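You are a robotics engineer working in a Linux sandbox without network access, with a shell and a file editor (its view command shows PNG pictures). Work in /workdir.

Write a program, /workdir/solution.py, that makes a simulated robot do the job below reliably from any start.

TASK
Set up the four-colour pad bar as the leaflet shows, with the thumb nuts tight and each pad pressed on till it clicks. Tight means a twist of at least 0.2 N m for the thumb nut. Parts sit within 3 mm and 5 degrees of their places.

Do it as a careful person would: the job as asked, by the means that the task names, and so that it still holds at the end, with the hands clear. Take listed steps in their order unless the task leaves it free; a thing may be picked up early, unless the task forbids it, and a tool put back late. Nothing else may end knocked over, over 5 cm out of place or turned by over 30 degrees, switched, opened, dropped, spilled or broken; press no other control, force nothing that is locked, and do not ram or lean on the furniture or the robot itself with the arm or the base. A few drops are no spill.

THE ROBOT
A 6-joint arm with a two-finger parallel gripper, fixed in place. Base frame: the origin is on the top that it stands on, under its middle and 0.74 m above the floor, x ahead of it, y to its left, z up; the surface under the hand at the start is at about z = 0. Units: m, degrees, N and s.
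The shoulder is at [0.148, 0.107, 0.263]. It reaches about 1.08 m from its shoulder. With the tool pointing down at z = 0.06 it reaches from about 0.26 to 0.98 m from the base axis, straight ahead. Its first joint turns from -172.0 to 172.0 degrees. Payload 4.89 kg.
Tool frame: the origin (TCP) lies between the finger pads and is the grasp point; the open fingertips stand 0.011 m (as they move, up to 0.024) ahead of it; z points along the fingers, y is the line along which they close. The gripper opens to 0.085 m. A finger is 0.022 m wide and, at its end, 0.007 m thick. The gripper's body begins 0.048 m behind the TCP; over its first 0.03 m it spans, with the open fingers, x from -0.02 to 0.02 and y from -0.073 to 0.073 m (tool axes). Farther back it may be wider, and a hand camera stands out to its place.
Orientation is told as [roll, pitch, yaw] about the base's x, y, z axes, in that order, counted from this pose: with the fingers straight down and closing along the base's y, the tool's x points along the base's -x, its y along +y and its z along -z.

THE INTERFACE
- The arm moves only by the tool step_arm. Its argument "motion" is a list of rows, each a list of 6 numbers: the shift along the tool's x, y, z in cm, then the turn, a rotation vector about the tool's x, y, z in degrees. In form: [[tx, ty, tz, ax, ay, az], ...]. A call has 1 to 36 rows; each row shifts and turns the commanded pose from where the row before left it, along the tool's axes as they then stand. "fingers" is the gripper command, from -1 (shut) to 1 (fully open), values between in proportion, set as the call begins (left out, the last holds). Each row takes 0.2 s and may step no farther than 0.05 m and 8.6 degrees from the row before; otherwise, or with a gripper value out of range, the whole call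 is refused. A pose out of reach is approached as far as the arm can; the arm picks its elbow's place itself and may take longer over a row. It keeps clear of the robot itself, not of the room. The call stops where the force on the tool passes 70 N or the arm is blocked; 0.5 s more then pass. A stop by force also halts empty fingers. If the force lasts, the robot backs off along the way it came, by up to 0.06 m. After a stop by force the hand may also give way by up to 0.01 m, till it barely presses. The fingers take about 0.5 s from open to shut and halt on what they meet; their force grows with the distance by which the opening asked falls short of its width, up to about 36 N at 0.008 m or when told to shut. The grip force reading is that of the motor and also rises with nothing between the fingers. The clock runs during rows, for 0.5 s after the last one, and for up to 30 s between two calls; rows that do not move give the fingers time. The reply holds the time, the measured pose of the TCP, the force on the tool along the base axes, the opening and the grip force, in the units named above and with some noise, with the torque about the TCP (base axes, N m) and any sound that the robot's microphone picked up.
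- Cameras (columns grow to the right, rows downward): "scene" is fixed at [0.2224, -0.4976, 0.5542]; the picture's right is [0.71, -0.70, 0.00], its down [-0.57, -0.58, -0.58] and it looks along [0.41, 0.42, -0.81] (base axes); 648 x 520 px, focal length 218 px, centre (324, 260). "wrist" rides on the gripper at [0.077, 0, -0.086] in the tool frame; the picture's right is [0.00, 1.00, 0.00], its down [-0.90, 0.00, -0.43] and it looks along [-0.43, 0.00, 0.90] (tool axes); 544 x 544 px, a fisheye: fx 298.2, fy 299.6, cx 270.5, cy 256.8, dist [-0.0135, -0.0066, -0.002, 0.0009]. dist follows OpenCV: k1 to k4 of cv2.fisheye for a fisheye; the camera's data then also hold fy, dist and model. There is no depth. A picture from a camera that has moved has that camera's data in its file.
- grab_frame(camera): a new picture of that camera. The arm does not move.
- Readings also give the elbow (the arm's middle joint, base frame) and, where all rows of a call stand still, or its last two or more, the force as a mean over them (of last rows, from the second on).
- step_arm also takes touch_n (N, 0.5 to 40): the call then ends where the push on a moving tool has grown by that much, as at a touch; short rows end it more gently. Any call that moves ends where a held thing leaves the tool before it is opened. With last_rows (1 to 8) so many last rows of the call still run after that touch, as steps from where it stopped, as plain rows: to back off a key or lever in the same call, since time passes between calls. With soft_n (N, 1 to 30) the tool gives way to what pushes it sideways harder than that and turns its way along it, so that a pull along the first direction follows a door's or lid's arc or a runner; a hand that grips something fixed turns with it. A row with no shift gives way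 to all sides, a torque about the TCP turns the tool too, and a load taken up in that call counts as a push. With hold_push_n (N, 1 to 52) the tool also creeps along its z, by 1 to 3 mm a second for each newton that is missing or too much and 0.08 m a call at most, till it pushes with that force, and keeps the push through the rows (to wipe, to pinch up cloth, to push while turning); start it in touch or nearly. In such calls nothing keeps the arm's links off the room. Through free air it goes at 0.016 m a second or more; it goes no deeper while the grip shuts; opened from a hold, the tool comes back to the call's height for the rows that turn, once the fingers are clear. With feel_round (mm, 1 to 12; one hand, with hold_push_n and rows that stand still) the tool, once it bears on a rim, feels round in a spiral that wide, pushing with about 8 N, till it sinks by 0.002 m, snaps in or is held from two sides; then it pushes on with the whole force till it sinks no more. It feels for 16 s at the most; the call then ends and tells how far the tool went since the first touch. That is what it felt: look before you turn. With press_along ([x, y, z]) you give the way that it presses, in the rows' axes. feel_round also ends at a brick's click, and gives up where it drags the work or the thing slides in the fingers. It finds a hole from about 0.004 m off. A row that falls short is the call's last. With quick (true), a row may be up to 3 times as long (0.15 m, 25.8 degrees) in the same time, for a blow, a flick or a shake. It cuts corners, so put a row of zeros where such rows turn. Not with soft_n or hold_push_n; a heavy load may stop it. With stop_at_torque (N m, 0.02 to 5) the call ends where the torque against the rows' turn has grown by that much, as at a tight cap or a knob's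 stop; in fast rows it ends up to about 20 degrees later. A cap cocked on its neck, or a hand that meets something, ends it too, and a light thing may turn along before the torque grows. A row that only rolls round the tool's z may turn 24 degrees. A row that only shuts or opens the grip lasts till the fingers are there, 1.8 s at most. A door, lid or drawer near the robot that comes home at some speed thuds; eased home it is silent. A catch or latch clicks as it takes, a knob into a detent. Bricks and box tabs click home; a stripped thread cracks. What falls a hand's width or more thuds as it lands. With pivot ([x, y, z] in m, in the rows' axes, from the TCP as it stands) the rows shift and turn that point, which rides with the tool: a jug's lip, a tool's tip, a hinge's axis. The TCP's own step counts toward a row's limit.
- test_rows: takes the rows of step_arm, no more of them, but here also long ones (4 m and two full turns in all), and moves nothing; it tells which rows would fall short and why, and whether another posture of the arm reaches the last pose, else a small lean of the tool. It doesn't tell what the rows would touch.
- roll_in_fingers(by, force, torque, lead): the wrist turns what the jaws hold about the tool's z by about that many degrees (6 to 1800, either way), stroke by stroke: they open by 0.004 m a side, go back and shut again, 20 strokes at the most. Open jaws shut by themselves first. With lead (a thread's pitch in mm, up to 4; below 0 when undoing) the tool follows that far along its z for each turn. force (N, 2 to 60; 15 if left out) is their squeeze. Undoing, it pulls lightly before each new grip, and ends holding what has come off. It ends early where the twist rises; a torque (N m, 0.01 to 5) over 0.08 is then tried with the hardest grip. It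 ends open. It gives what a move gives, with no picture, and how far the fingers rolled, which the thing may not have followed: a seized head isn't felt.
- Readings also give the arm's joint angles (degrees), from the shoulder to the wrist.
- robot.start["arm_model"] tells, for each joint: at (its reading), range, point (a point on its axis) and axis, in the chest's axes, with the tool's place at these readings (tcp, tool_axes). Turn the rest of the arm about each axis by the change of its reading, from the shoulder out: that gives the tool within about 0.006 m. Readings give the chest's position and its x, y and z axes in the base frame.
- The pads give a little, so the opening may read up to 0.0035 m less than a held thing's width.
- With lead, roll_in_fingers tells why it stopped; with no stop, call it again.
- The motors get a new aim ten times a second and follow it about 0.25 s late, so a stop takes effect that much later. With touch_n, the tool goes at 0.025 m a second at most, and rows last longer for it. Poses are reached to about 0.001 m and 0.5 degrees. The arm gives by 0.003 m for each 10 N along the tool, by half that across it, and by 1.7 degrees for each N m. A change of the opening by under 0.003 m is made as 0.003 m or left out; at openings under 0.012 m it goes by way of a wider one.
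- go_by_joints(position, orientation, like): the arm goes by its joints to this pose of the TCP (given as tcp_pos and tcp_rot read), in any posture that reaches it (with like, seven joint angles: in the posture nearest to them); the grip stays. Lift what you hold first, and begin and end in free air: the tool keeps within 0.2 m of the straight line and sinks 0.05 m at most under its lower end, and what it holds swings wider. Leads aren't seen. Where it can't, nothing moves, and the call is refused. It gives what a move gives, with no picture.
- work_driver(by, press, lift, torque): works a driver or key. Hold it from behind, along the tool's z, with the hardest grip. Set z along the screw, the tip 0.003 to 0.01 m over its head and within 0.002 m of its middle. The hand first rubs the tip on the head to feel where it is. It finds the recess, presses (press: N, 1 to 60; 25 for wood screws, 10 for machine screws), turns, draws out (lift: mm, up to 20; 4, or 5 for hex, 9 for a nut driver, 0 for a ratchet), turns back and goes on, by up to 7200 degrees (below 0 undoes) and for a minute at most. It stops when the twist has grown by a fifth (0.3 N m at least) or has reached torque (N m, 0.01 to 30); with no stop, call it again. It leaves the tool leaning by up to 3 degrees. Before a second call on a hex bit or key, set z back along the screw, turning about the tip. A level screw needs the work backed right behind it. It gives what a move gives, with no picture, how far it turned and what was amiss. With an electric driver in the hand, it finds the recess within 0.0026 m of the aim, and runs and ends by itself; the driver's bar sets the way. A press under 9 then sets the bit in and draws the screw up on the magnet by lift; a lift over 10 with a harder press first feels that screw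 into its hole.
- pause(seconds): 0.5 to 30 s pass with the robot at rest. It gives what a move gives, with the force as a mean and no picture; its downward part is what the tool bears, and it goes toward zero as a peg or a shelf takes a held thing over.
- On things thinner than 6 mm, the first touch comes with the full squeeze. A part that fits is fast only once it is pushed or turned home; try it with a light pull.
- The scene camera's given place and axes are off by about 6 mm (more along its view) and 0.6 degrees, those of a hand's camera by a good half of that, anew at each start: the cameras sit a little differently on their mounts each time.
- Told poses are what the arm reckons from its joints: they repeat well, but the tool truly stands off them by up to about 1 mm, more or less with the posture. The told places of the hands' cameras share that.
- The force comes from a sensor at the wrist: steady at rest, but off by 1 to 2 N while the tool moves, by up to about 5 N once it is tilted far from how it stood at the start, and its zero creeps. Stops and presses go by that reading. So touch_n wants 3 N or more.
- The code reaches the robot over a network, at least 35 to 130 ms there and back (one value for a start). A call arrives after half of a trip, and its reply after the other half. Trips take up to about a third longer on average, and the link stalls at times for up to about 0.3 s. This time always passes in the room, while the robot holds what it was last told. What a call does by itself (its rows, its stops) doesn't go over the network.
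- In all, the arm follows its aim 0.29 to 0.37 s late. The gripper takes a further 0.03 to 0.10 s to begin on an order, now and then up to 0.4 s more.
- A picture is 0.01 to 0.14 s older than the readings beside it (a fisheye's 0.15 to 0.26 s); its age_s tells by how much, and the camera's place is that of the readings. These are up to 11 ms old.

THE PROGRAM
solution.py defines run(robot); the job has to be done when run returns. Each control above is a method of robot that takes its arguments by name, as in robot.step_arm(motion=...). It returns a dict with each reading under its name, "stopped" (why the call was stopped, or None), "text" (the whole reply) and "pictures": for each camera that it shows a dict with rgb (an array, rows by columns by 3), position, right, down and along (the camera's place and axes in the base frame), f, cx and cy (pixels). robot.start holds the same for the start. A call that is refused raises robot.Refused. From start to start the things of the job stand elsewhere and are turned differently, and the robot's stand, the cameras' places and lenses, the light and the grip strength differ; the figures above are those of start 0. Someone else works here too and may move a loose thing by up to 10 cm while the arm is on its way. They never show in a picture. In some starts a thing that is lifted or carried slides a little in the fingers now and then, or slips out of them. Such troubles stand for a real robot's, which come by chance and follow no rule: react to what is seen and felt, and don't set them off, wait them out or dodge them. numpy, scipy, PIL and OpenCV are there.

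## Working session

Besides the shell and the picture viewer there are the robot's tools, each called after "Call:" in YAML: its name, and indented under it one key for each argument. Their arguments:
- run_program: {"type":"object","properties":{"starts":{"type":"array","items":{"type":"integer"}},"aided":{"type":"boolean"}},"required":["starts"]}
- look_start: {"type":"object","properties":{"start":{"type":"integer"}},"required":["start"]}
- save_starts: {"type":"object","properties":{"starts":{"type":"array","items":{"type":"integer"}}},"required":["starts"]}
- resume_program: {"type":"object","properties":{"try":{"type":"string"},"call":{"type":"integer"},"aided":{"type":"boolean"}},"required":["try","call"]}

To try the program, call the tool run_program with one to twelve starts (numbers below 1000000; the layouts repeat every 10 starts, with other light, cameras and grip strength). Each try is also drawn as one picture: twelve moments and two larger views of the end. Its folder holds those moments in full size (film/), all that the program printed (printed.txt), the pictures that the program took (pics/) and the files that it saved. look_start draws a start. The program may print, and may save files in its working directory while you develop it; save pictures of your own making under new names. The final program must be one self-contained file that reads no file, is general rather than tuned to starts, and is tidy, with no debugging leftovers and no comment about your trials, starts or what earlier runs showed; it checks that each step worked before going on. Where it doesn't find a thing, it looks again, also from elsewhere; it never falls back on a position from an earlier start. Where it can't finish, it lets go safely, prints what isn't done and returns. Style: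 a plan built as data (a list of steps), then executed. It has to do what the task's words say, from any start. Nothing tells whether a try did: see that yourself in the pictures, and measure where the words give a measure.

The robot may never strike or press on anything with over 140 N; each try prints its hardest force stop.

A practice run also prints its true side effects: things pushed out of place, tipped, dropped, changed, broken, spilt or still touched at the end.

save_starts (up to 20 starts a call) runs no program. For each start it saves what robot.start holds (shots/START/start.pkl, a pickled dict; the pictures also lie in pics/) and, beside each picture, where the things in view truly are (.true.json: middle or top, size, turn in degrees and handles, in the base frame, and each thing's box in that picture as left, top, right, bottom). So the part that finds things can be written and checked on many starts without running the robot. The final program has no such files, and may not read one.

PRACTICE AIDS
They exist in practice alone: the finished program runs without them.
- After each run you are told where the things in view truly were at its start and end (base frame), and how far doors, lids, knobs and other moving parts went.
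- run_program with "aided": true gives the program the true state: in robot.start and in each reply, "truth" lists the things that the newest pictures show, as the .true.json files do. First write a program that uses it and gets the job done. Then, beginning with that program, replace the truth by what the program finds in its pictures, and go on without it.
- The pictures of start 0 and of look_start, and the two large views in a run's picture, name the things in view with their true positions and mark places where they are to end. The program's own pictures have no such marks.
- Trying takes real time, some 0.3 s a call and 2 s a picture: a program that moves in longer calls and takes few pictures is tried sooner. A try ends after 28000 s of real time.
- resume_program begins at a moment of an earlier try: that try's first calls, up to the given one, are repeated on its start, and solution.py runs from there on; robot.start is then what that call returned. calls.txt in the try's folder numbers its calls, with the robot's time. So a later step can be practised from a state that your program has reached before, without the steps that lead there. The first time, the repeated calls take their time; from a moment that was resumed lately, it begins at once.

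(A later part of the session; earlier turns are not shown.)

```bash
cd /workdir && sed -n 520,1140p solution.py
```

```text
        outside = np.hypot(x, y) - width / 2
    inner, outer = outside < 0, (outside > border / 3) & (outside < border)
    return (inner / inner.sum() - outer / outer.sum()).astype(np.float32)


def best_places(evidence, places, length, width, border, least, most):
    """The poses at which a stencil fits the evidence best."""
    cell = places[0, 1, 0] - places[0, 0, 0]
    if evidence.sum() * cell ** 2 < 0.3 * width * max(length, width):
        return []
    angles = np.arange(0, 180, min(10, 1.5 / length)) if length else [0]
    scores = np.array([cv2.filter2D(evidence, -1, stencil(length, width, a, cell, border)) for a in angles])
    best, poses = scores.max(0), []
    while len(poses) < most and best.max() > least:
        row, column = np.unravel_index(best.argmax(), best.shape)
        poses.append(shift(*places[row, column, :2]) @ turn(z=angles[scores[:, row, column].argmax()]))
        cv2.circle(best, (int(column), int(row)), int(0.9 * width / cell), 0, -1)
    return poses


def darkness(view, points, around):
    """How much darker the picture is at some points than at others."""
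    spots, ground = (sample(view.light, view.project(p)) for p in (points, around))
    return np.median(ground) - spots.mean()


def hole_contrast(view, thing):
    """How dark a thing's holes are against the face around them."""
    values = []
    for hole in thing.shape.holes:
        middle = hole.mean(0)
        inside, around = (apply(thing.pose, middle + k * (hole - middle)) for k in (0.5, 1.9))
        values.append(darkness(view, inside, around))
    return np.mean(values)


def in_sight(view, thing, free):
    """The share of a thing, with a margin around it, that a picture shows."""
    reach = thing.corners - thing.middle
    return sample(free, view.project(thing.corners + 0.005 * reach / norm(reach, axis=1, keepdims=True))).mean()


def coloured_part(view, thing, grow=0):
    """The pixels that should have a thing's own colour."""
    shape = thing.shape
    mask = view.mask(apply(thing.pose, shape.body[4:] if shape.kind == "holder" else shape.body), grow)
    if shape.kind == "pad" and apply(inv(thing.pose), view.eye)[2] < PAD_FOOT:
        mask &= 1 - view.mask(apply(thing.pose, shape.solids[1]), -grow)
    for hole in shape.holes:
        mask &= 1 - view.mask(apply(thing.pose, hole), -grow)
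    return mask


def filled(view, thing):
    """The share of a thing's outline that has its colour."""
    inside = (coloured_part(view, thing, -2) & view.open) > 0
    return view.colours[thing.shape.colour][inside].sum() / max(inside.sum(), 20)


def likeness(view, thing, free):
    """How well a picture bears a thing out, up to 1: its colour should fill its outline and end there."""
    colour = thing.shape.colour
    inside = (coloured_part(view, thing, -1) & free) > 0
    around = (view.mask(thing.corners, 5) > view.mask(thing.corners, 2)) & (free > 0)
    if inside.sum() < 20 or around.sum() < 20:
        return 0.0
    return view.colours[colour][inside].mean() - view.sure[colour][around].mean()


def find_bar(view):
    """The bar as a single picture shows it, or None."""
    places = grid(view.eye + view.pose[:3, 2] * 0.4 * view.eye[2], 0.7, 0.004, 0.012)
    evidence = 0.5 + 0.5 * (view.colours["steel"] - view.colours["table"]) * view.open
    for pose in best_places(sample(evidence, view.project(places)), places, 0.37, 0.109, 0.03, 0.45, 3):
        bar, _ = fit([view], Thing(BAR, pose), reaches=(8, 4, 2))
        if in_sight(view, bar, view.open) > 0.6 and likeness(view, bar, view.open) > 0.55:
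            return bar
    return None


def facing_front(views, bar):
    """The bar, turned and shifted so that its studs lie on the dark marks of their feet, and how dark those are."""
    feet = [(station_frame(colour), x) for colour in COLOURS for x in (STUD_X, PIN_X)]
    poses = np.array([bar.pose @ turn(z=end) @ shift(x, y) for end in (0, 180)
                      for x in np.arange(-0.03, 0.03, 0.002) for y in np.arange(-0.01, 0.01, 0.002)])
    marks = np.zeros(len(poses))
    for sign, radius in ((-1, 0.002), (1, 0.010)):
        points = np.vstack([apply(frame, ring(radius, 0.003, x, n=8)) for frame, x in feet])
        places = apply_each(poses, points)
        marks += sign * np.mean([sample(view.light, view.project(places)).mean(1) for view in views], 0)
    return Thing(BAR, poses[marks.argmax()]), marks.max()


def find_leaflet(views, bar):
    """The leaflet on its stand behind the bar, or None."""
    foot = np.stack(np.meshgrid(np.linspace(-0.2, 0.2, 9), 0, (0.012, 0.03)), -1).reshape(-1, 3)
    sides = np.stack(np.meshgrid((-1, 1), 0, np.linspace(0.02, 0.2, 6)), -1).reshape(-1, 3)
    paper = apply(turn(x=-28), np.vstack([foot, sides * [0.2, 1, 1]]))
    beside = np.vstack([apply(turn(x=90), foot), apply(turn(x=-28), sides * [0.225, 1, 1])])
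    turns = [turn(z=angle) for angle in range(-21, 22, 3)]
    poses = np.array([bar.pose @ shift(x, y) @ turned for x in np.arange(-0.3, 0.3, 0.015)
                      for y in np.arange(0.09, 0.3, 0.012) for turned in turns])
    score = np.zeros(len(poses))
    for sign, points in ((1, paper), (-1, beside)):
        places = apply_each(poses, points)
        white = [sample(view.colours["steel"] * view.open, view.project(places)).mean(1) for view in views]
        score += sign * np.mean(white, 0)
    return Thing(LEAFLET, poses[score.argmax()]) if score.max() > 0.2 else None


def lying(shape, middle, direction):
    """The pose of a pad that lies on its side with its tip in a direction."""
    pose = turn(z=direction) @ turn(y=LYING_LEAN)
    foot = middle - pose[:3, 2] * (shape.height + PAD_FOOT) * 0.45
    return placed(pose, [foot[0], foot[1], LYING_AXIS])


def right_way_round(views, plate_part):
    """A plate turned so that its holes lie on those that the pictures show."""
    def merit(angle):
        end, support = fit(views, Thing(plate_part.shape, plate_part.pose @ turn(z=angle)), reaches=(2,))
        return support + 0.2 * np.mean([hole_contrast(view, end) for view in views]) - 0.03 * bool(angle)

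    return Thing(plate_part.shape, plate_part.pose @ turn(z=max((0, 180), key=merit)))


def settle(view, shape, pose, free):
    """The best fit of a shape near a rough pose: which end of a plate has the holes, how a pad lies."""
    thing, support = fit([view], Thing(shape, pose))
    if shape.is_plate:
        return fit([view], right_way_round([view], thing), reaches=(3, 2))[0]
    if shape.kind == "pad":
        if support > 0.75 and likeness(view, thing, free) > 0.97:
            return thing
        tries = [Thing(shape, lying(shape, pose[:3, 3], angle)) for angle in range(0, 360, 20)]
        tries.sort(key=lambda t: -likeness(view, t, free))
        fits = [fit([view], t, freedom=(0.01, 0.01, 0, 0, 0, 30)) for t in tries[:3]]
        return max([(thing, support + 0.05)] + fits, key=lambda pair: likeness(view, pair[0], free) + 0.5 * pair[1])[0]
    return thing


def sightings(view, shape, known):
    """Whatever in a picture might be a loose part of this shape, other than the known things."""
    free = view.without(known)
    middle = view.eye + view.pose[:3, 2] * 0.4 * view.eye[2]
    places = grid(middle, min(0.4, 1.2 * view.eye[2]), 0.003 if shape.is_plate else 0.002,
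                  shape.height * (0.55 if shape.kind == "pad" else 1))
    evidence = sample(view.sure[shape.colour] * free, view.project(places))
    size = (PLATE_LENGTH if shape.is_plate else 0, 0.04 if shape.kind == "pad" else shape.width)
    for pose in best_places(evidence, places, *size, 0.012, 0.45, 7 if shape in (HOLDER, NUT) else 3):
        part = settle(view, shape, pose, free)
        holed = not shape.holes or hole_contrast(view, part) > 0.1
        if holed and in_sight(view, part, view.open) > 0.85 and likeness(view, part, free) > 0.8:
            yield part


def find_parts(views, wanted, known):
    """Loose parts that the pictures agree on, other than the known things; wanted tells how many of each shape."""
    parts = []
    for shape, count in wanted.items():
        for view in views:
            if sum(part.shape is shape for part in parts) >= count:
                break
            for part in sightings(view, shape, known + parts):
                witnesses = [other for other in views if in_sight(other, part, other.open) > 0.85]
                part, _ = fit(witnesses, part, reaches=(4, 2))
                part = right_way_round(witnesses, part) if shape.is_plate else part
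                alone = all(other.distance([part.middle]) > 0.004 for other in known + parts)
                if alone and np.median([likeness(other, part, other.open) for other in witnesses]) > 0.75:
                    parts.append(part)
    return parts


def colour_votes(views, shape, known, middle, half, cell, heights):
    """A block of places and, from -1 to 1, how well the pictures bear out a loose part's colour at each."""
    places = np.array([grid(middle, half, cell, z) for z in heights])
    alike = [thing for thing in known if thing.shape in KIT or shape is HOLDER]
    votes = np.mean([sample(view.colours[shape.colour] * view.without(alike) - view.colours["table"] * view.open,
                            view.project(np.vstack(places))) for view in views], 0)
    return places, np.where(places[..., 2] < 0, -1, votes.reshape(places.shape[:3]))


def blobs(views, shape, known, middle):
    """Places at which the pictures agree on a shape's colour, the clearest first."""
    places, votes = colour_votes(views, shape, known, middle, 0.6, 0.005, np.arange(0.005, 0.05, 0.005))
    score = uniform_filter(votes, (2, *[int(shape.width / 0.008)] * 2))
    while score.max() > 0.15:
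        place = places.reshape(-1, 3)[score.argmax()]
        yield place
        score[norm(places - place, axis=-1) < 0.06] = 0


def credibility(views, part, known):
    """How well pictures bear out a part that need not stand, up to 2. It ought to touch the table."""
    _, support = fit(views, part, (2,), freedom=(0,) * 6, others=known)
    alike = [likeness(view, part, view.open) for view in views if in_sight(view, part, view.open) > 0.5]
    return support + np.median(alike or 0) - np.clip(100 * abs(part.corners[:, 2].min()) - 0.1, 0, 0.2)


def find_any_way_up(views, shape, known, place):
    """A part near a place, however it lies, or None.

    Many random poses each work their way into the space that has its colour; the best are then fitted to the edges.
    """
    random, centre, cell = np.random.default_rng(0), shape.body.mean(0), 0.002
    points = 0.95 * random.choice(surface(shape.body, 0.01) - centre, 60)
    places, votes = colour_votes(views, shape, known, place, 0.09, cell, np.arange(-2 * cell, 0.1, cell))
    poses = np.array([shift(*place) @ turn(*vector) for vector in Rotation.random(300, random).as_rotvec(degrees=True)])
    for spread in np.geomspace(0.01, 0.001, 10):
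        changes = [shift(*move) @ turn(*1200 * swing) for move, swing in random.normal(0, spread, (15, 2, 3))]
        tries = poses[:, None] @ np.array([np.eye(4), *changes])
        cells = (apply_each(tries.reshape(-1, 4, 4), points) - places[0, 0, 0]) / cell
        scores = map_coordinates(votes, cells.T[::-1], order=1, cval=-1).mean(0).reshape(tries.shape[:2])
        poses = tries[np.arange(len(tries)), scores.argmax(1)][np.argsort(-scores.max(1))]
    poses = [pose @ turn(x=180) if shape.is_plate and pose[2, 2] < 0 else pose for pose in poses[:120]]
    parts = [Thing(shape, pose @ shift(*-centre)) for pose in poses]
    for count, reaches in ((20, (8, 5, 3)), (4, (5, 3, 2, 2)), (1, (2,))):
        parts.sort(key=lambda part: -credibility(views, part, known))
        parts = [fit(views, part, reaches, freedom=(0.01,) * 3 + (15,) * 3, others=known)[0] for part in parts[:count]]
    part = right_way_round(views, parts[0]) if shape.is_plate else parts[0]
    if credibility(views, part, known) < 1.35:
        return None
    return part.upright() if part.stands else part


# ---------------------------------------------------------------- the arm

SHOULDER = np.array([0.06, 0.0, 0.263])
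SIDE_OFFSET, KNUCKLE_OFFSET, WRIST_BACK = 0.134, 0.100, 0.242
MOST_STRETCH, MOST_SPIN, LEAST_RADIUS = 0.803, 166.0, 0.27
FULL_OPENING, FREE_STEP, CARRYING_STEP = 0.085, 0.035, 0.024
STILL = [0.0] * 6
Posture = namedtuple("Posture", "spin stretch radius wrist knuckle side")


class Setback(Exception):
    """Something did not go as it should, so that the step has to be tried afresh."""


def pointing_down(position, facing):
    """The tool's pose with the fingers straight down and the camera toward a heading."""
    return shift(*position) @ turn(z=facing) @ turn(x=180)


def raised(pose, height):
    return shift(z=height) @ pose


def unspun(position, along):
    """The tool's pose with the last joint at zero, and the direction of the elbow's axis."""
    wrist = position - WRIST_BACK * along - SHOULDER
    side = toward(heading(wrist) + 90 - np.degrees(np.arcsin(min(SIDE_OFFSET / norm(wrist[:2]), 1))))
    return frame_at(position, side - along * (side @ along), along), side


def posture(tool):
    """How the arm stands when the tool is at a pose."""
    zero, side = unspun(tool[:3, 3], tool[:3, 2])
    wrist, knuckle = apply(zero, [[0, 0, -WRIST_BACK], [KNUCKLE_OFFSET, 0, -WRIST_BACK]])
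    spin = heading(zero[:3, :3].T @ tool[:3, 0])
    return Posture(spin, norm(knuckle - SIDE_OFFSET * side - SHOULDER), apart(wrist, SHOULDER), wrist, knuckle, side)


def in_reach(tool):
    stand = posture(tool)
    return abs(stand.spin) < MOST_SPIN and stand.stretch < MOST_STRETCH and stand.radius > LEAST_RADIUS


def within_reach(tool):
    """The nearest pose that the arm reaches, along the line from its base and about the tool's axis."""
    outward = toward(heading(tool[:3, 3] - SHOULDER))
    for _ in range(100):
        stand = posture(tool)
        if stand.radius > LEAST_RADIUS + 0.04 and stand.stretch < MOST_STRETCH - 0.005:
            break
        tool = shift(*outward * (0.01 if stand.radius < 0.5 else -0.01)) @ tool
    return tool @ turn(z=np.clip(stand.spin, 2 - MOST_SPIN, MOST_SPIN - 2) - stand.spin)


def way(start, goal, step=FREE_STEP, swing=7.0):
    """Poses from start to goal, evenly and gently, round the arm's base and without winding up its last joint."""
    spins = posture(start).spin, posture(goal).spin
    rotation = turn_between(start, goal)
    direct = abs(spins[1] - spins[0]) < 45 and norm(rotation) < 45
    keep_off = min(apart(start[:3, 3], SHOULDER), apart(goal[:3, 3], SHOULDER), 0.4)

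    def pose_at(share):
        position = (1 - share) * start[:3, 3] + share * goal[:3, 3]
        position += toward(heading(position - SHOULDER)) * max(keep_off - apart(position, SHOULDER), 0)
        if direct:
            return placed(start @ turn(*rotation * share), position)
        along = (1 - share) * start[:3, 2] + share * goal[:3, 2]
        return unspun(position, along / norm(along))[0] @ turn(z=(1 - share) * spins[0] + share * spins[1])
< truncated lines 294-340 >
...]
        if stop or "hold_push_n" in options:
            aim, self.landings = raised(aim, self.reading[2, 3] - aim[2, 3]), 0
        off, swing = (inv(aim) @ self.reading)[:3, 3], turn_between(aim, self.reading)
        self.landings = 0 if norm(off) > 0.0015 or norm(swing) > 0.8 else min(self.landings + 1, 4)
        self.pose = aim @ shift(*off / (self.landings + 1)) @ turn(*swing / (self.landings + 1))
        return stop

    def go(self, *goals, step=FREE_STEP, **options):
        """Moves freely through some poses."""
        stop = self.follow(way_through(self.pose, goals, step), **options)
        miss = norm((self.pose - goals[-1])[:3, 3])
        if stop or miss > 0.01:
            raise Setback(stop or f"a move fell short by {miss:.3f} m")
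        if miss > 0.001:
            self.follow(way(self.pose, goals[-1]))

    def feel_down(self, height, force, step=0.004):
        """Lowers the tool by a height unless it meets something first; tells how much of the height is left."""
        goal = raised(self.pose, -height)
        self.follow(way(self.pose, goal, step), touch_n=force)
        return self.pose[2, 3] - goal[2, 3]

    def press(self, force, poses, **options):
        """Runs through poses while the tool pushes downward."""
        return self.follow(poses, hold_push_n=force, press_along=(-self.pose[2, :3]).tolist(), **options)

    def fingers(self, opening):
        self.follow([self.pose], fingers=finger_command(opening))

    def roll(self, **options):
        stop = self.take(self.robot.roll_in_fingers(**options))
        self.pose, self.landings = self.reading, 0
        return stop

    def can_go(self, *goals):
        """Whether the arm gets through some poses without meeting the robot or the end of a joint."""
        poses = way_through(self.pose, goals)
        some = poses[::-(len(poses) // 36 + 1)][::-1]
        return "would fall short" not in self.robot.test_rows(motion=rows_along(self.pose, some))["text"]

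    def view(self, mount):
        return View(self.robot.grab_frame(camera="wrist")["pictures"]["wrist"], mount, self.gap)


def finger_command(opening):
    return float(np.clip(2 * opening / FULL_OPENING - 1, -1, 1))


@lru_cache
def hand_model(millimetres):
    """For an opening: points on the fingers and on the rest of the hand, and the whole as a shape."""
    solids = hand_solids(millimetres / 1000) + [box(0.075, 0.06, -0.13, -0.07, 0.0675), rod(0.046, -0.19, -0.08, n=8)]
    fingers = np.vstack([surface(solid, 0.004) for solid in solids[:2]])
    return fingers, np.vstack([surface(solid, 0.015) for solid in solids[2:]]), Shape("hand", solids)


def clearance(tool, opening, things, load=None):
    """How near the hand, the wrist and a load (a thing in the tool's frame) come to some things and the table."""
    fingers, rest, hand = hand_model(round(1000 * opening))
    stand = posture(tool)
    joints = np.array([stand.wrist, *(stand.knuckle + offset * stand.side for offset in (0, 0.03, -SIDE_OFFSET))])
    rest = apply(tool, rest)
    points = np.vstack([apply(tool, fingers), rest])
    if load:
        points = np.vstack([points, apply(tool @ load.pose, load.shape.skin)])
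    gaps = [0.05, rest[:, 2].min() - 0.003, joints[:, 2].min() - 0.07]
    for thing in things:
        if apart(thing.middle, tool[:3, 3]) < thing.shape.radius + 0.15 + 0.3 * norm(tool[:2, 2]):
            gaps.append(thing.distance(points))
        gaps.append(thing.distance(joints, 0.12) - 0.07)
        if thing.shape is BAR:
            gaps.append(Thing(hand, tool).distance(apply(thing.pose, BAR_TIPS)) - 0.004)
    return min(gaps)


# ---------------------------------------------------------------- what is known of the table

SURVEY_HEIGHT, TRAVEL_HEIGHT, TABLE_CELL = 0.33, 0.09, 0.005
MOUNT_FREEDOM = (0.004,) * 3 + (0.5,) * 3


class Bench:
    """The things on the table, as the hand's camera has seen them."""

    def __init__(self, arm):
        self.arm, self.mount = arm, CAMERA_MOUNT
        self.bar = self.places = self.table = None
        self.fixtures = [Thing(PEDESTAL, np.eye(4))]
        self.loose, self.fitted, self.lost, self.stations = [], {}, {}, {}

    def things(self, but=None):
        return [thing for thing in self.fixtures + self.loose + list(self.fitted.values()) if thing is not but]

    def known(self, but=None):
        """The things that may be masked in a picture."""
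        return [thing for thing in self.things(but) if thing.shape not in (PEDESTAL, WALL)]

    def view(self):
        return self.arm.view(self.mount)

    def route(self, goal, load=None, opening=0.0, beyond=()):
        """Stops on a way up, across and down to a pose, as low as is safe and if need be by way of the bar, or None.

        The arm must also be able to go on through the poses beyond.
        """
        start, gap, things = self.arm.pose, max(self.arm.gap, opening), self.things()
        least = max(start[2, 3], goal[2, 3], TRAVEL_HEIGHT if apart(start[:3, 3], goal[:3, 3]) > 0.03 else 0)
        margin = np.clip(min(clearance(pose, gap, things, load) for pose in (start, goal)) - 0.002, 0.002, 0.015)
        for detour in ([], [self.bar.middle[:2]]) if self.bar else ([],):
            for height in np.arange(least, max(least, SURVEY_HEIGHT) + 0.01, 0.03):
                up, over = (raised(pose, height - pose[2, 3]) for pose in (start, goal))
                stops = [up, *(unspun(np.array([*place, height]), -UP)[0] for place in detour), over]
                stops = [within_reach(pose) if height > 0.2 else pose for pose in stops]
                if all(clearance(pose, gap, things, load) > margin for pose in way_through(stops[0], stops[1:])):
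                    stops = [pose for pose, before in zip(stops, [start] + stops)
                             if differ(pose, before) and differ(pose, goal)] + [goal]
                    if self.arm.can_go(*stops, *beyond):
                        return stops
                    break
        return None

    def travel(self, goal, load=None, opening=0.0):
        stops = self.route(goal, load, opening)
        if not stops:
            raise Setback("there is no free way for the arm")
        self.arm.go(*stops, **({"step": CARRYING_STEP} if load else {"fingers": finger_command(opening)}))

    def look_down(self, position, facing):
        """A picture from a place, or from as near to it as the arm can get."""
        instead = self.bar.middle + 0.2 * UP if self.bar else self.arm.pose[:3, 3]
        for share in (0, 0.2, 0.4, 0.7, 1):
            goal = within_reach(pointing_down((1 - share) * np.array(position) + share * instead, facing))
            stops = self.route(goal, opening=FULL_OPENING)
            if stops:
                self.arm.go(*stops, fingers=finger_command(FULL_OPENING))
                break
        return self.view()

    def look_along_bar(self, places, height):
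        """Pictures from places in the bar's frame: out with the camera toward its back, home with it turned round."""
        back = heading(self.bar.pose[:, 1])
        return [self.look_down(apply(self.bar.pose, [x, y, height]), back + side)
                for side, order in ((0, 1), (180, -1)) for x, y in places(side)[::order]]

    def overview(self):
        return self.look_along_bar(lambda side: [(x, -0.06) for x in (-0.27, 0, 0.27)], SURVEY_HEIGHT)

    def find_bar(self):
        """Finds the bar in the start's pictures or else from round about, and checks it from above."""
        def candidates():
            yield find_bar(View(self.arm.robot.start["pictures"]["scene"]))
            yield find_bar(self.look_down([*self.arm.pose[:2, 3], SURVEY_HEIGHT], heading(self.arm.pose[:, 0])))
            for bearing in (0, -50, -100, -150, 50, 100, 150):
                place = SHOULDER + 0.55 * toward(bearing)
                yield find_bar(self.look_down([*place[:2], SURVEY_HEIGHT], bearing + 180))

        for bar in filter(None, candidates()):
            if 0.25 < apart(bar.middle, SHOULDER) < 1.0:
                view = self.look_down([*bar.middle[:2], SURVEY_HEIGHT], heading(SHOULDER - bar.middle))
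                bar = find_bar(view)
                bar, marks = facing_front([view], bar) if bar else (None, 0)
                if marks > 0.12:
                    return bar
        raise Setback("the bar was not found")

    def calibrate(self, views, things, reaches):
        """Finds how the camera truly sits on the hand."""
        things, support = fit_all(views, things, reaches=reaches, mount_freedom=MOUNT_FREEDOM)
        self.mount = inv(views[0].tool) @ views[0].pose
        if max(support, default=0) < 0.8:
            raise Setback("the pictures do not agree on how the camera sits")
        return things

    def survey(self):
        """Finds the bar, the leaflet, the free table and the parts, and measures the camera and the studs."""
        self.fixtures, self.loose = self.fixtures[:1], []
        self.bar = self.find_bar()
        views = self.overview()
        spacers = [next((part for view in views for part in sightings(view, shape, [self.bar])), None)
                   for shape in SPACERS.values()]
        self.calibrate(views, [*filter(None, spacers)], (28, 20, 14, 10, 8, 6, 3, 2))
        self.bar, _ = facing_front(views, fit(views, self.bar, (8, 8, 6, 3, 2))[0])
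        self.fixtures += filter(None, [Thing(WALL, self.bar.pose), self.bar, find_leaflet(views, self.bar)])
        self.loose = find_parts(views, KIT, self.known())
        self.map_table(views)
        self.measure_stations(views)

    def measure_stations(self, views):
        """Adds close pictures of the studs and of a plate to the overview, and measures camera and studs with all."""
        stations = [station_frame(colour)[0, 3] for colour in COLOURS]
        close = self.look_along_bar(lambda side: [(x, 0.02 if side else -0.04) for x in stations], 0.13)
        plates = [part for part in self.loose if part.shape.is_plate]
        target = min(plates or [self.bar],
                     key=lambda part: abs(apart(part.middle, SHOULDER) - 0.55) + (part.shape is HOLDER))
        near = [self.look_down(target.middle + UP * height, heading(SHOULDER - target.middle) + angle)
                for angle, height in ((-135, 0.12), (-45, 0.17), (45, 0.12), (135, 0.17))]
        studs, _ = fit(close, Thing(STUDS, self.bar.pose), reaches=(6, 4, 2))
        studs, *fits = self.calibrate(close + near + views, [studs] + plates, (4, 3, 2, 2))
        for part, better in zip([self.bar] + plates, [studs] + fits):
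            part.pose = better.pose
        for k, colour in enumerate(COLOURS):
            local, _ = fit([close[k], close[-1 - k]], studs, freedom=(0.001, 0.001, 0, 0, 0, 0), reaches=(2, 2))
            self.stations[colour] = local.pose @ station_frame(colour)

    def map_table(self, views):
        """For each place, how far it lies inside the table that is bare but for the bar and the parts."""
        self.places = grid(self.bar.middle, 0.8, TABLE_CELL)
        votes = sum(sample((view.colours["table"] - 0.6) * view.without(self.known()), view.project(self.places))
                    for view in views)
        bare = cv2.medianBlur((votes > 0).astype(np.uint8), 5)
        for thing in [self.bar] + self.loose:
            outline = cv2.convexHull(self.cells(thing.corners).round().astype(np.int32))
            cv2.polylines(cv2.fillConvexPoly(bare, outline, 1), [outline], True, 1, 7)
        self.table = cv2.distanceTransform(bare, cv2.DIST_L2, 5) * TABLE_CELL

    def cells(self, points):
        return (np.atleast_2d(points) - self.places[0, 0])[:, :2] / TABLE_CELL

    def inside_table(self, points):
        return sample(self.table, self.cells(points))

    def missing(self):
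        """How many parts of each shape are not accounted for."""
        counts = {shape: count - sum(thing.shape is shape for thing in self.things()) for shape, count in KIT.items()}
        return {shape: count for shape, count in counts.items() if count > 0}

    def refit(self, view, part):
        """The best fit of a part to a picture, where it is thought to be or up to a centimetre off, and its support."""
        others = self.known(part)
        near, wide = fit([view], part, (4, 2, 2), others=others), fit([view], part, others=others)
        return wide if wide[1] > near[1] - 0.02 else near

    def confirm(self, view, part):
        """Fits a part to a picture and tells whether that bears it out."""
        better, support = self.refit(view, part)
        alike = likeness(view, better, view.without(self.beside(part)))
        there = (support > 0.4 and alike > 0.75 or support > 0.75 and filled(view, better) > 0.9
                 or support > 0.55 and not part.stands)
        if there:
            part.pose = better.pose
        return there

    def beside(self, part):
        return [thing for thing in self.known(part) if apart(thing.middle, part.middle) < 0.09]

    def lose(self, shape, place):
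        """Notes that a part was last seen at a place and has to be looked for."""
        self.lost[shape] = place

    def doubt(self, part):
        self.loose.remove(part)
        self.lose(part.shape, part.middle)

    def update(self, view, but=None):
        """Checks the loose parts that a picture shows well and finds those that have been moved."""
        for part in [part for part in self.loose if part is not but]:
            free = view.without(self.beside(part))
            slant = apart(part.middle, view.eye) / view.eye[2]
            in_view = slant < 0.9 and in_sight(view, part, view.open) > 0.9 and in_sight(view, part, free) > 0.7
            if in_view and not hidden(view.eye, part.corners, self.known(part)).any():
                if not self.confirm(view, part) and likeness(view, part, free) < 0.4:
                    self.doubt(part)
        self.loose += find_parts([view], self.missing(), self.known())

    def searches(self, near):
        """Sets of pictures that may show a lost part: first round the place where it was last seen."""
        if near is not None:
            yield [self.look_down([*near[:2], 0.25], heading(SHOULDER - near) + angle) for angle in (-80, 80)]
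        yield self.overview()
        yield self.look_along_bar(lambda side: [(x, -0.17 if side else 0.03) for x in (-0.4, -0.2, 0, 0.2, 0.4)], 0.24)

    def examine(self, shape, place):
        """Looks at a place from all round for a part that may lie any way up; tells whether it is there."""
        facings = heading(SHOULDER - place) + np.array([-135, -45, 45, 135])
        views = [self.look_down([*(place + 0.05 * toward(facing))[:2], 0.16], facing) for facing in facings]
        part = find_any_way_up(views, shape, self.known(), place)
        if part and all(other.distance([part.middle]) > 0 for other in self.known() if other.shape in KIT):
            self.loose.append(part)
        return part in self.loose

    def search(self, shape):
```

```bash
cd /workdir && sed -n 1140,1460p solution.py
```

```text
    def search(self, shape):
        """Looks for a part till one is found."""
        for views in self.searches(self.lost.pop(shape, None)):
            standing = [part.middle for part in find_parts(views, {shape: 1}, self.known())]
            others = (place for place in blobs(views, shape, self.known(), self.bar.middle)
                      if self.inside_table(place + ring(0.04, 0)).any())
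            if any(self.examine(shape, place) for place in islice(chain(standing, others), 3)):
                return

    def add(self, part):
        """Notes a part that has been set down; one that does not stand may have rolled, so it is measured afresh."""
        if part.stands:
            self.loose.append(part)
        elif not self.examine(part.shape, part.middle):
            self.lose(part.shape, part.middle)

    def parts(self, shape):
        """The loose parts of a shape, after looking for one that has been lost or if none is known."""
        if shape in self.missing() and (shape in self.lost or not any(part.shape is shape for part in self.loose)):
            self.search(shape)
        parts = [part for part in self.loose if part.shape is shape]
        if not parts:
            raise Setback(f"no {shape.name} was found")
        return parts


# ---------------------------------------------------------------- ways to take a part

Grip = namedtuple("Grip", "tool width opening frame cost")  # frame: level under the part when that is set down
FINGER_HALF, LEAST_CLEARANCE, SQUEEZE, PINCH_HEIGHT = 0.011, 0.0015, 0.012, 0.007
SLANTS = (0, 10, -10, 20, -20, 30, -28, 40, 50)
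SETTLING_LEANS = (0, 14, 28, 45)  # let go at these, a part drops on to its foot
UPSIDE_DOWN, ELBOW_ROOM = 125, 0.24


def finger_pose(frame, width, spot, floor, tilt):
    """The tool pose that pinches a spot at some height over a level frame, with the fingers just clear of a floor.

    The camera is toward the frame's x, and a tilt above zero raises it.
    """
    sine, cosine = abs(np.sin(np.radians(tilt))), np.cos(np.radians(tilt))
    inset = min((spot - floor) / (sine + cosine), FINGER_HALF)
    aside = (FINGER_HALF - inset) * min(abs(tilt) / 45, 1)
    depth = (spot - floor - (FINGER_HALF - aside) * sine) / cosine
    pinch = frame @ shift(z=spot) @ turn(x=180) @ turn(y=tilt)
    return pinch @ shift(np.sign(tilt) * aside, 0, depth - tip_reach(width))


def strain(tool):
    """How much a pose is to be avoided for being near the end of the arm's range."""
    stand = posture(tool)
    return abs(stand.spin) / 400 + 30 * max(stand.stretch - 0.77, 0) + 20 * max(0.33 - stand.radius, 0)


def wide_and_narrow(tool, width, frame, cost):
    return [Grip(tool, width, width + 0.016, frame, cost), Grip(tool, width, width + 0.007, frame, cost + 1)]


def grips(part, tilts=(0,), slides=(0, 0.012, -0.012)):
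    """The ways to take a part that stands, the best first: at some tilts and, on a plate, slid from its middle."""
    shape, found = part.shape, []
    facings, slides = ((0, 180), slides) if shape.is_plate else (range(0, 360, 15), (0,))
    is_thick = shape.is_plate and shape.height > 0.01
    floors = (NUT_COLLAR,) if shape is NUT else (0.0015, 0.0075) if is_thick else (0.0015,)
    for facing, slide, floor, tilt in product(facings, slides, floors, tilts):
        frame = part.pose @ shift(slide) @ turn(z=facing)
        tool = finger_pose(frame, shape.width, max(PINCH_HEIGHT, floor + 0.004), floor, tilt)
        if in_reach(tool):
            cost = abs(tilt) / 15 + 60 * abs(slide) + 200 * floor + 0.5 * (shape.is_plate and facing > 0) + strain(tool)
            found += wide_and_narrow(tool, shape.width, part.pose, cost)
    return sorted(found, key=lambda grip: grip.cost)


def hinge(part):
    """The level line about which a part leans."""
    return toward(heading(part.pose[:, 2]) - 90)


def pinches(part):
    """Frames on a part whose y is a fairly level line for the fingers to close on, each with the part's width there."""
    shape, pose = part.shape, part.pose
    if shape.is_plate:
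        lines = [((x, 0, z), pose[:3, axis], width) for x in (0, 0.02, -0.02)
                 for axis, z, width in ((1, PINCH_HEIGHT, shape.width), (2, shape.height / 2, shape.height))]
    else:
        spot = (0, 0, 0.005 if lean(pose) > UPSIDE_DOWN else PINCH_HEIGHT)
        lines = [(spot, apply(turn(*pose[:3, 2] * angle), hinge(part)), shape.width) for angle in range(-90, 90, 30)]
        lines.append((shape.middle, pose[:3, 2], shape.height))
    return [(frame_at(apply(pose, spot), side * line, -UP), width)
            for spot, line, width in lines for side in (1, -1) if abs(line[2]) < 0.45]


def tipping_grips(part, leans):
    """The ways to take a part that does not stand and to set it down at one of some leans, the best first."""
    tables, found = [], []
    for rank, angle in enumerate(leans):
        table = frame_at(part.middle, hinge(part), apply(turn(*hinge(part) * angle), part.pose[:3, 2]))
        tables.append((table @ shift(z=lowest(inv(table), part.corners)), rank ** 2 / 2))
    tilts, asides, depths = range(-56, 57, 7), (0, 0.0065, -0.0065), (0.009, 0.004)
    for (pinch, width), tilt, aside, depth in product(pinches(part), tilts, asides, depths):
        tool = pinch @ turn(y=tilt) @ shift(aside, 0, depth - tip_reach(width))
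        fingers, rest, _ = hand_model(round(1000 * width) + 12)
        if lowest(tool, fingers) > 0.001 and in_reach(tool):
            cost = abs(tilt) / 30 + 50 * abs(aside) - 60 * depth + strain(tool)
            cost += 3 * abs(pinch[2, 1]) + 30 * apart(pinch[:3, 3], part.middle)
            for table, extra in tables:
                final = inv(table) @ tool
                if final[2, 2] < -0.45 and lowest(final, fingers) > 0.001 and lowest(final, rest) > 0.012:
                    found += wide_and_narrow(tool, width, table, cost + extra + 1 + final[2, 2])
                    break
    return sorted(found, key=lambda grip: grip.cost)


def righting_grips(part):
    """The grips that stand a part up or, if it is upside down, lay it on its side."""
    return tipping_grips(part, (90, 100) if lean(part.pose) > UPSIDE_DOWN else SETTLING_LEANS)


def presses(plate_part):
    """The ways to set the shut fingertips on the middle of a plate, the best first: aslant, with the arm not folded."""
    top = apply(plate_part.pose, [0, 0, plate_part.shape.height])
    found = []
    for bearing, tilt, spin in product(range(0, 360, 20), (15, 25, 35, 45, 55, 62), (90, -90)):
        tool = turn(z=heading(top - SHOULDER) + bearing) @ turn(y=-tilt) @ turn(z=spin) @ turn(x=180)
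        tips = apply(tool, hand_model(0)[0])
        tool = placed(tool, top - tips[tips[:, 2] < tips[:, 2].min() + 1e-4].mean(0))
        if in_reach(tool):
            cost = tilt / 15 + strain(tool) + 40 * max(0.42 - posture(tool).radius, 0)
            found.append(Grip(tool, 0.0, 0.0, plate_part.pose, cost))
    return sorted(found, key=lambda grip: grip.cost)


def clear_grips(part, candidates, things):
    """Those grips that keep clear of other things; those with room and an open view of the part are moved forward."""
    waiting = []
    for grip in candidates:
        while waiting and waiting[0].cost <= grip.cost:
            yield waiting.pop(0)
        room = clearance(grip.tool, grip.opening, things)
        if room > LEAST_CLEARANCE:
            unseen = hidden(apply(grip.tool, CAMERA_MOUNT[:3, 3]), part.corners, things).mean()
            waiting.append(grip._replace(cost=grip.cost + 300 * max(0.008 - room, 0) + 5 * unseen))
            waiting.sort(key=lambda other: other.cost)
    yield from waiting


def hover(tool, part):
    return raised(tool, part.corners[:, 2].max() + 0.035)


def room_around(part, things):
    """How near a part comes to other things."""
    skin = apply(part.pose, part.shape.skin)
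    return min([0.05] + [thing.distance(skin) for thing in things
                         if apart(thing.middle, part.middle) < thing.shape.radius + part.shape.radius + 0.05])


def at_rest(part):
    """A part as it settles when it is let go on the table."""
    if lean(part.pose) < max(SETTLING_LEANS) + 5:
        return part.upright()
    return Thing(part.shape, raised(part.pose, -part.corners[:, 2].min()))


def is_handy(part, things):
    """Whether there is ample room to take a part from straight above or, if it does not stand, to right it."""
    candidates = grips(part, slides=(0,)) if part.stands else righting_grips(part)[:4]
    return any(strain(grip.tool) < 0.38 and clearance(grip.tool, grip.opening, things) > 0.008 for grip in candidates)


def awkwardness(part):
    return abs(apart(part.middle, SHOULDER) - 0.58)


# ---------------------------------------------------------------- taking and moving parts

class Handler:
    """Picks, carries and sets down loose parts."""

    def __init__(self, arm, bench):
        self.arm, self.bench = arm, bench
        self.load = None  # the held part, in the tool's frame
        self.width = None  # its width between the fingers
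        self.footings = None  # frames, in the load's own, to lay on the table: as is meant, and as it lay before
        self.sighted = None  # where the picture taken at the grip put it, and how well it fitted
        self.spoilt = []  # tool poses that the arm has set out for in vain

    def feasible(self, part, candidates):
        """Those grips that are clear and that the arm can get to, the best first."""
        fresh = [grip for grip in candidates if all(differ(grip.tool, tool, 0.005, 8) for tool in self.spoilt)]
        tried = []
        for grip in clear_grips(part, fresh, self.bench.things(part)):
            if all(differ(grip.tool, tool, 0.03, 8) for tool in tried):
                tried.append(grip.tool)
                if self.bench.route(hover(grip.tool, part), None, grip.opening, [grip.tool]):
                    yield grip

    def choose(self, part, candidates):
        return next(self.feasible(part, candidates), None)

    def approach(self, part, grip):
        """Looks at a part from just above and gives the tool's pose for the grip, as the part now lies."""
        bench, on_part, tool = self.bench, inv(part.pose) @ grip.tool, grip.tool
        for _ in range(3):
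            aim = tool
            self.spoilt.append(aim)
            bench.travel(hover(aim, part), opening=grip.opening)
            self.spoilt.pop()
            view = bench.view()
            bench.update(view, part)
            if not bench.confirm(view, part):
                bench.doubt(part)
            elif part.shape.is_plate:
                part.pose = right_way_round([view], part).pose
            tool = part.pose @ on_part
            if part not in bench.loose or norm(turn_between(aim, tool)) > 30:
                raise Setback(f"the {part.shape.name} does not lie as it was thought to")
            if clearance(tool, grip.opening, bench.things(part)) < LEAST_CLEARANCE / 3 or not in_reach(tool):
                raise Setback(f"the way to the {part.shape.name} is not clear")
            if not differ(tool, aim, 0.008, 10):
                break
        return tool

    def pick(self, part, grip):
        """Takes a part, measures how it sits in the fingers and lifts it a little."""
        arm, bench, shape = self.arm, self.bench, part.shape
        self.width, self.footings = grip.width, inv(part.pose) @ [grip.frame, shift(*part.middle[:2])]
        tool = self.approach(part, grip)
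        height = part.corners[:, 2].max() + 0.008
        arm.go(raised(tool, height))
        if arm.feel_down(height, 5) > 0.002:
            self.spoilt.append(tool)
            bench.doubt(part)
            raise Setback(f"the fingers met something on the way to the {shape.name}")
        arm.fingers(grip.width - SQUEEZE)
        view = bench.view()
        seen, support = bench.refit(view, part)
        if not self.holds(shape) or part.stands and support < 0.45:
            arm.fingers(grip.opening)
            bench.doubt(part)
            raise Setback(f"the fingers did not shut on the {shape.name} as they should")
        bench.loose.remove(part)
        self.load = Thing(shape, inv(view.tool) @ (seen if part.stands else part).pose)
        self.sighted = self.sight(view, self.load.pose)
        arm.go(raised(arm.pose, 0.02))

    def holds(self, shape):
        return -(0.009 if shape.kind == "pad" else 0.0045) < self.arm.gap - self.width < 0.002

    def sight(self, view, guess, sideways=0.0):
        """The pose in the tool's frame, near a guess, that fits a picture of the held part best, and how well.

        A part slides downward and turns about the line on which the fingers close; seldom does it go sideways.
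        """
        shape = self.load.shape
        freedom = (sideways, 0.0003, 0.005, 0, 0.5 if shape is NUT else 5, 0)
        seen, support = fit([view], Thing(shape, view.tool @ guess), (5, 3, 2, 2), freedom=freedom, axes=view.tool)
        return inv(view.tool) @ seen.pose, support

    def check_load(self):
        """Measures how far the held part has slid in the fingers and takes that into account; tells whether it has."""
        load, (before, support_before) = self.load, self.sighted
        if not self.holds(load.shape):
            raise Setback(f"the {load.shape.name} has slipped out")
        view = self.bench.view()
        pose, support = self.sight(view, before)
        if support < 0.85 * support_before:
            slides = product((0, 0.004, 0.008, 0.013, 0.018), (0, -7, 7))
            fits = [self.sight(view, nudge(before, (0, 0, z, 0, pitch, 0))) for z, pitch in slides]
            pose, support = best_fit([(pose, support + 0.05), *fits])
            pose, support = best_fit([(pose, support + 0.1), self.sight(view, pose, 0.005)])
        slid = differ(pose, before, 0.001, 1.0) and support > 0.6 * support_before
        if slid:
            load.pose, self.sighted = pose @ inv(before) @ load.pose, (pose, support_before)
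        return slid

    def release(self):
        """Opens the fingers a little; gives the part as it was left."""
        part = Thing(self.load.shape, self.arm.pose @ self.load.pose)
        self.load = None
        self.arm.fingers(self.width + 0.012)
        return part

    def free_spots(self, shun):
        """Roomy places on the table that the arm reaches with ease: well apart, near the hand, far from some parts."""
        def trouble(spot):
            crowding = sum(max(ELBOW_ROOM + 0.05 - apart(spot, part.middle), 0) for part in shun)
            return apart(spot, self.arm.pose[:3, 3]) + 10 * crowding

        bench, given = self.bench, []
        spots = bench.places[::4, ::4].reshape(-1, 3)
        spots = spots[abs(norm((spots - SHOULDER)[:, :2], axis=1) - 0.6) < 0.2]
        spots = spots[bench.inside_table(spots).ravel() > 0.07]
        for room, spot in product((0.07, 0.052), sorted(spots, key=trouble)):
            if all(apart(spot, other) > 0.05 for other in given):
                if min(thing.distance([spot + 0.003 * UP], 0.1) for thing in bench.things()) > room:
                    given.append(spot)
                    yield spot

    def restings(self, shun):
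        """Tool poses that set the load on a free spot: as is meant and handy or, failing that, as it lay before."""
        bench, load = self.bench, self.load
        for footing, choosy in zip(self.footings, (True, False)):
            for spot in islice(self.free_spots(shun), 20):
                tools = (shift(*spot) @ turn(z=angle) @ inv(load.pose @ footing) for angle in range(0, 360, 20))
                clear = (tool for tool in sorted(filter(in_reach, tools), key=strain)
                         if clearance(tool, self.width + 0.012, bench.things(), load) > (0.008 if choosy else 0.001)
                         and (not choosy or is_handy(at_rest(Thing(load.shape, tool @ load.pose)), bench.things())))
                reached = (tool for tool in islice(clear, 3) if bench.route(raised(tool, 0.065), load, beyond=[tool]))
                yield from islice(reached, 1)

    def set_down(self, shun=()):
        """Puts the load on a free spot of the table."""
        arm, bench = self.arm, self.bench
        for tool in islice(self.restings(shun), 3):
            bench.travel(raised(tool, 0.065), self.load)
            if 0.001 < arm.feel_down(0.075, 4) < 0.04:
                part = at_rest(self.release())
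                arm.go(raised(arm.pose, np.ptp(part.corners[:, 2]) + 0.035))
                return bench.add(part)
            arm.go(raised(tool, 0.065))
```

```bash
cd /workdir && sed -n 1460,1760p solution.py
```

```text
            arm.go(raised(tool, 0.065))
        raise Setback(f"there is no room to put the {self.load.shape.name} down")

    def relocate(self, part, shun=()):
        """Carries a part to a free spot, righting it on the way if possible; tells whether there was a way."""
        if part.stands:
            grip = self.choose(part, grips(part, SLANTS, (0, 0.012, -0.012, 0.024, -0.024)))
        else:
            grip = self.choose(part, righting_grips(part)) or self.choose(part, tipping_grips(part, [lean(part.pose)]))
        if not grip:
            return False
        self.pick(part, grip)
        self.set_down(shun)
        return True

    def drag_ways(self, part):
        """Straight ways over the table on which a plate gets to where it is easy to grip, the best first.

        The arm is sure to be free toward the bar, so a way that ends in that quarter is worth some more length.
        """
        bench, things, ways = self.bench, self.bench.things(part), []
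        room, inside = room_around(part, things), min(bench.inside_table(part.middle) - 0.005, 0.06)
        for angle in range(0, 360, 15):
            for length in np.arange(0.01, 0.32, 0.01):
                moved = Thing(part.shape, shift(*toward(angle) * length) @ part.pose)
                if room_around(moved, things) < min(room - 0.0003, 0.008) or bench.inside_table(moved.middle) < inside:
                    break
                if awkwardness(moved) < 0.27 and is_handy(moved.upright(), things):
                    bearing = wrap(heading(moved.middle - SHOULDER) - heading(bench.bar.middle - SHOULDER))
                    aside = max(abs(bearing) - 25, 0)
                    ways.append((length + 0.02 * aside, toward(angle) * length))
                    if not aside:
                        break
        return [move for _, move in sorted(ways, key=lambda pair: pair[0])]

    def plan_drag(self, part):
        """A way to press on a plate and a move that suit each other, or None."""
        bench, things, moves = self.bench, self.bench.things(part), self.drag_ways(part)[:12]
        for press in islice(self.feasible(part, presses(part)), 20 if moves else 0):
            for move in moves:
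                path = [shift(*move * share) @ press.tool for share in np.linspace(0.2, 1, 5)]
                if all(in_reach(tool) and clearance(tool, 0, things) > 0.004 for tool in path):
                    if bench.route(hover(press.tool, part), beyond=[press.tool, path[-1], raised(path[-1], 0.05)]):
                        return press, move
        return None

    def drag(self, part):
        """Draws a plate over the table under the fingertips; tells whether there was a way."""
        arm, plan = self.arm, self.plan_drag(part)
        if not plan:
            return False
        press, move = plan
        arm.go(raised(self.approach(part, press), 0.015))
        if abs(arm.feel_down(0.025, 4) - 0.01) > 0.005:
            raise Setback(f"the fingertips did not come to rest on the {part.shape.name}")
        start = arm.pose
        arm.press(8, [start] * 3 + way(start, shift(*move) @ start, 0.012))
        part.pose = shift(*(arm.pose - start)[:2, 3]) @ part.pose
        arm.go(raised(arm.pose, 0.05))
        return True

    def bring_in(self, part):
        """Gets a part a step nearer to where it can be gripped from straight above; tells whether there was a way."""
        return self.relocate(part) or part.shape.is_plate and self.drag(part)

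    def make_room(self, part):
        """Carries off a neighbour that hems a part in, those toward the arm first; tells whether there was a way."""
        before = part.middle + 0.06 * toward(heading(SHOULDER - part.middle))
        others = sorted(self.bench.loose, key=lambda other: apart(other.middle, before))
        return any(self.relocate(other, [part]) for other in others
                   if other is not part and apart(other.middle, part.middle) < ELBOW_ROOM)

    def obtain(self, shape, suits):
        """Takes a part of some shape from straight above, in a grip that suits."""
        bench = self.bench
        for _ in range(6):
            parts = sorted(bench.parts(shape), key=awkwardness)
            choices = [(self.choose(part, [grip for grip in grips(part) if suits(part, grip)]), part)
                       for part in parts if part.stands]
            choices = [choice for choice in choices if choice[0]]
            if choices:
                grip, part = min(choices, key=lambda choice: choice[0].cost + apart(choice[1].middle, bench.bar.middle))
                return self.pick(part, grip)
            if not any(map(self.bring_in, parts)) and not self.make_room(parts[0]):
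                bench.doubt(parts[0])
                break
        raise Setback(f"there is no way to grip the {shape.name}")


# ---------------------------------------------------------------- putting parts on the bar

# seat: the part's pose on its carrier, which is the station unless a shape is named.
# entry and rest: the heights over its seat at which it meets its stud or peg and at which it lies when let go.
Step = namedtuple("Step", "shape colour carrier seat entry rest fasten")
NUT_TORQUE, LEAST_TORQUE, THREAD_START, PAD_CATCH = 0.3, 0.23, 0.0073, 0.0015
OFFSETS = [0.0005 * k ** 0.5 * toward(137.5 * k) for k in (0, *range(21))]  # an even spiral
ON_STUD = (0.0001, 0.0003, 0.005, 0, 0, 1)  # how free a fitted part's pose is
SWINGS = (0, 0.8, -0.8, 1.6, -1.6, 0, 2.4, -2.4)


class Fitter:
    """Carries out the steps of the plan."""

    def __init__(self, arm, bench):
        self.arm, self.bench, self.handler = arm, bench, Handler(arm, bench)

    def carry_out(self, step):
        """Does what is left to do of a step and checks the outcome."""
        bench, key = self.bench, (step.shape, step.colour)
        if key not in bench.fitted:
            self.set_on(step)
        if step.fasten:
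            self.inspect(step)
            step.fasten(self, step)
        height = self.inspect(step)
        if height > 0.0025:
            if not step.fasten:
                bench.loose.append(Thing(step.shape, raised(bench.fitted.pop(key).pose, height)))
            raise Setback(f"the {step.shape.name} is not down on its seat")

    def seat(self, step):
        if step.carrier:
            return self.bench.fitted[step.carrier, step.colour].pose @ step.seat
        return self.bench.stations[step.colour] @ step.seat

    def over(self, step, height):
        """The tool with its open fingertips at a height over a seat, closing across the holder, the wrist at ease."""
        seat = self.seat(step)
        position = apply(seat, [0, 0, height + tip_reach(step.shape.width)])
        return min((pointing_down(position, heading(seat[:, 0]) + angle) for angle in (0, 180)), key=strain)

    def set_on(self, step):
        """Takes a step's part, carries it over its place and lets it down on its stud or peg."""
        bench, handler, seat = self.bench, self.handler, self.seat(step)
        is_round = not step.shape.is_plate
        handler.obtain(step.shape, lambda part, grip: is_round or in_reach(seat @ inv(part.pose) @ grip.tool))
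        if is_round:
            seat = seat @ turn(z=heading(self.over(step, 0)[:, 0]) - heading((seat @ inv(handler.load.pose))[:, 0]))
        bench.travel(raised(seat @ inv(handler.load.pose), step.entry + 0.025), handler.load)
        self.arm.heard = ""
        try:
            self.lower(step, seat)
        except Setback:
            if handler.holds(step.shape):  # otherwise it may have dropped into place, which a look will tell
                raise
        bench.fitted[step.shape, step.colour] = handler.release()

    def lower(self, step, seat):
        """Lowers the load till it rests, feeling for the stud or peg and then, by turning a plate, for the pin."""
        arm, handler = self.arm, self.handler
        offsets, swings = cycle(OFFSETS), cycle(SWINGS)
        offset, swing, left = next(offsets), 0, step.entry + 0.021
        handler.check_load()
        for _ in range(len(OFFSETS) + 4):
            aim = shift(*offset) @ seat @ shift(STUD_X) @ turn(z=swing) @ shift(-STUD_X)
            arm.go(raised(aim @ inv(handler.load.pose), left + 0.004))
            entered = left < step.entry - 0.004
            left = arm.feel_down((arm.pose @ handler.load.pose - aim)[2, 3] + 0.003, 8 if entered else 4) - 0.003
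            if handler.check_load():
                left = (arm.pose @ handler.load.pose - aim)[2, 3]
            if left < step.rest + 0.0015:
                return
            if left > step.entry + 0.007:
                break
            if step.shape.is_plate and left < step.entry - 0.008:
                swing = next(swings)
            else:
                offset = next(offsets)
        raise Setback(f"the {step.shape.name} does not go on")

    def inspect(self, step):
        """Looks at a part on the bar and tells how far it stands above its seat. Notes how the holder under it lies."""
        arm, bench, shape, seat = self.arm, self.bench, step.shape, self.seat(step)
        part, above = bench.fitted[shape, step.colour], self.over(step, shape.height + 0.035)
        if apart(arm.pose[:3, 3], above[:3, 3]) < 0.03:
            above = placed(arm.pose, [*arm.pose[:2, 3], above[2, 3]])
        bench.travel(above, opening=shape.width + 0.016)
        view, others = bench.view(), bench.known(part)
        guesses = (Thing(shape, raised(seat, height)) for height in (0, 0.004, 0.008))
        seen, support = best_fit(fit([view], guess, (4, 3, 2, 2), others=others, freedom=ON_STUD) for guess in guesses)
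        if support < 0.45 or filled(view, seen) < 0.7:
            del bench.fitted[shape, step.colour]
            bench.lose(shape, seat[:3, 3])
            raise Setback(f"the {shape.name} is not in its place")
        part.pose = seat
        if shape is NUT:
            holder = bench.fitted[HOLDER, step.colour]
            holder.pose = best_fit(fit([view], holder, (reach, 2, 2), others=bench.known(holder))
                                   for reach in (2, 4, 6))[0].pose
        return seen.pose[2, 3] - seat[2, 3]

    def tighten(self, step):
        """Runs a nut down its thread till the twist is reached. The fingertips are kept clear of the holder."""
        arm, opening = self.arm, NUT_WIDTH + 0.012
        start = placed(self.over(step, 0), self.bench.fitted[NUT, step.colour].pose[:3, 3])
        start[2, 3] = self.over(step, 0.0065)[2, 3]
        for _ in range(5):
            arm.go(start, fingers=finger_command(opening))
            stop = arm.roll(by=900, lead=THREAD_MM, torque=NUT_TORQUE)
            if stop:
                twist = re.search(r"about ([\d.]+) N m", stop)
                if "torque asked for" in stop or twist and float(twist[1]) >= LEAST_TORQUE:
                    return
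                break
        raise Setback("the nut does not get tight")

    def press_home(self, step):
        """Presses on a pad's crown with the shut fingers until it clicks."""
        arm, pad_on = self.arm, self.bench.fitted[step.shape, step.colour]
        crown = placed(self.over(step, 0), apply(pad_on.pose, [0, 0, step.shape.height + tip_reach(0)]))
        arm.go(raised(arm.pose, crown[2, 3] + 0.012 - arm.pose[2, 3]))
        arm.go(raised(crown, 0.006), fingers=finger_command(0))
        for force in (28, 38):
            if "snap" not in arm.heard:
                arm.feel_down(0.03, force, 0.0012)
        arm.go(raised(crown, 0.02))
        if "snap" not in arm.heard:
            raise Setback(f"the {step.shape.name} has not clicked")

    def back_off(self):
        """Opens fingers that hold no known part and rises clear of the table."""
        arm, handler = self.arm, self.handler
        if handler.load and not handler.holds(handler.load.shape):
            self.bench.lose(handler.load.shape, arm.pose[:3, 3])
            handler.load = None
        if not handler.load and arm.reply["grasp_force"] > 3 and arm.gap > 0.004:
            arm.fingers(arm.gap + 0.012)
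        if arm.pose[2, 3] < 0.12:
            arm.follow(way(arm.pose, raised(arm.pose, min(0.12 - arm.pose[2, 3], 0.06))))

    def free_hand(self):
        """Leaves the hand empty and high above the bar, whatever it was last doing."""
        self.back_off()
        if self.handler.load:
            self.handler.set_down()
        if self.bench.bar:
            self.bench.look_down(self.bench.bar.middle + 0.2 * UP, heading(self.arm.pose[:, 0]))

    def let_go(self):
        """As a last resort, lowers the load on to whatever is under it and leaves it there."""
        arm = self.arm
        if self.handler.load:
            arm.feel_down(arm.pose[2, 3], 4)
            self.handler.release()
        arm.follow(way(arm.pose, raised(arm.pose, 0.08)))


# ---------------------------------------------------------------- the plan

def holder_top(colour):
    return SPACER_HEIGHT[colour] + HOLDER_HEIGHT


PLAN = [
    *(Step(SPACERS[c], c, None, shift(), holder_top(c) + STUD_OVER_HOLDER, 0, None) for c in COLOURS),
    *(Step(HOLDER, c, None, shift(z=SPACER_HEIGHT[c]), HOLDER_HEIGHT + STUD_OVER_HOLDER, 0, None) for c in COLOURS),
    *(Step(NUT, c, None, shift(STUD_X, 0, holder_top(c)), STUD_OVER_HOLDER, THREAD_START, Fitter.tighten)
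      for c in COLOURS),
    *(Step(PADS[c], c, HOLDER, shift(PEG_X, 0, HOLDER_HEIGHT), PEG_HEIGHT, PAD_CATCH, Fitter.press_home)
      for c in COLOURS),
]
ATTEMPTS = 8


def persist(action, recover):
    """Tries an action, recovering after each setback; gives the last setback if it never works."""
    for number in range(ATTEMPTS):
        try:
            if number:
                recover()
            action()
            return None
        except Exception as setback:  # a refused call or an unreadable picture counts as one, too
            last = setback
    return last


def execute(plan, fitter):
    """Carries out the steps in their order; gives those that are not done and the reason."""
    for number, step in enumerate(plan):
        setback = persist(lambda: fitter.carry_out(step), fitter.free_hand)
        if setback:
            return plan[number:], setback
    return [], None


def run(robot):
    arm = Arm(robot)
    bench = Bench(arm)
    fitter = Fitter(arm, bench)
    setback = persist(bench.survey, fitter.back_off)
    undone, setback = (PLAN, setback) if setback else execute(PLAN, fitter)
    if persist(fitter.free_hand, fitter.back_off):
        fitter.let_go()
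    if undone:
        names = ", ".join(f"the {step.shape.kind} of the {step.colour} station" for step in undone)
        print(f"Stopped, because {setback}. Not done: {names}.")
    else:
        print("The pad bar is set up: every nut is tight and every pad has clicked.")
```

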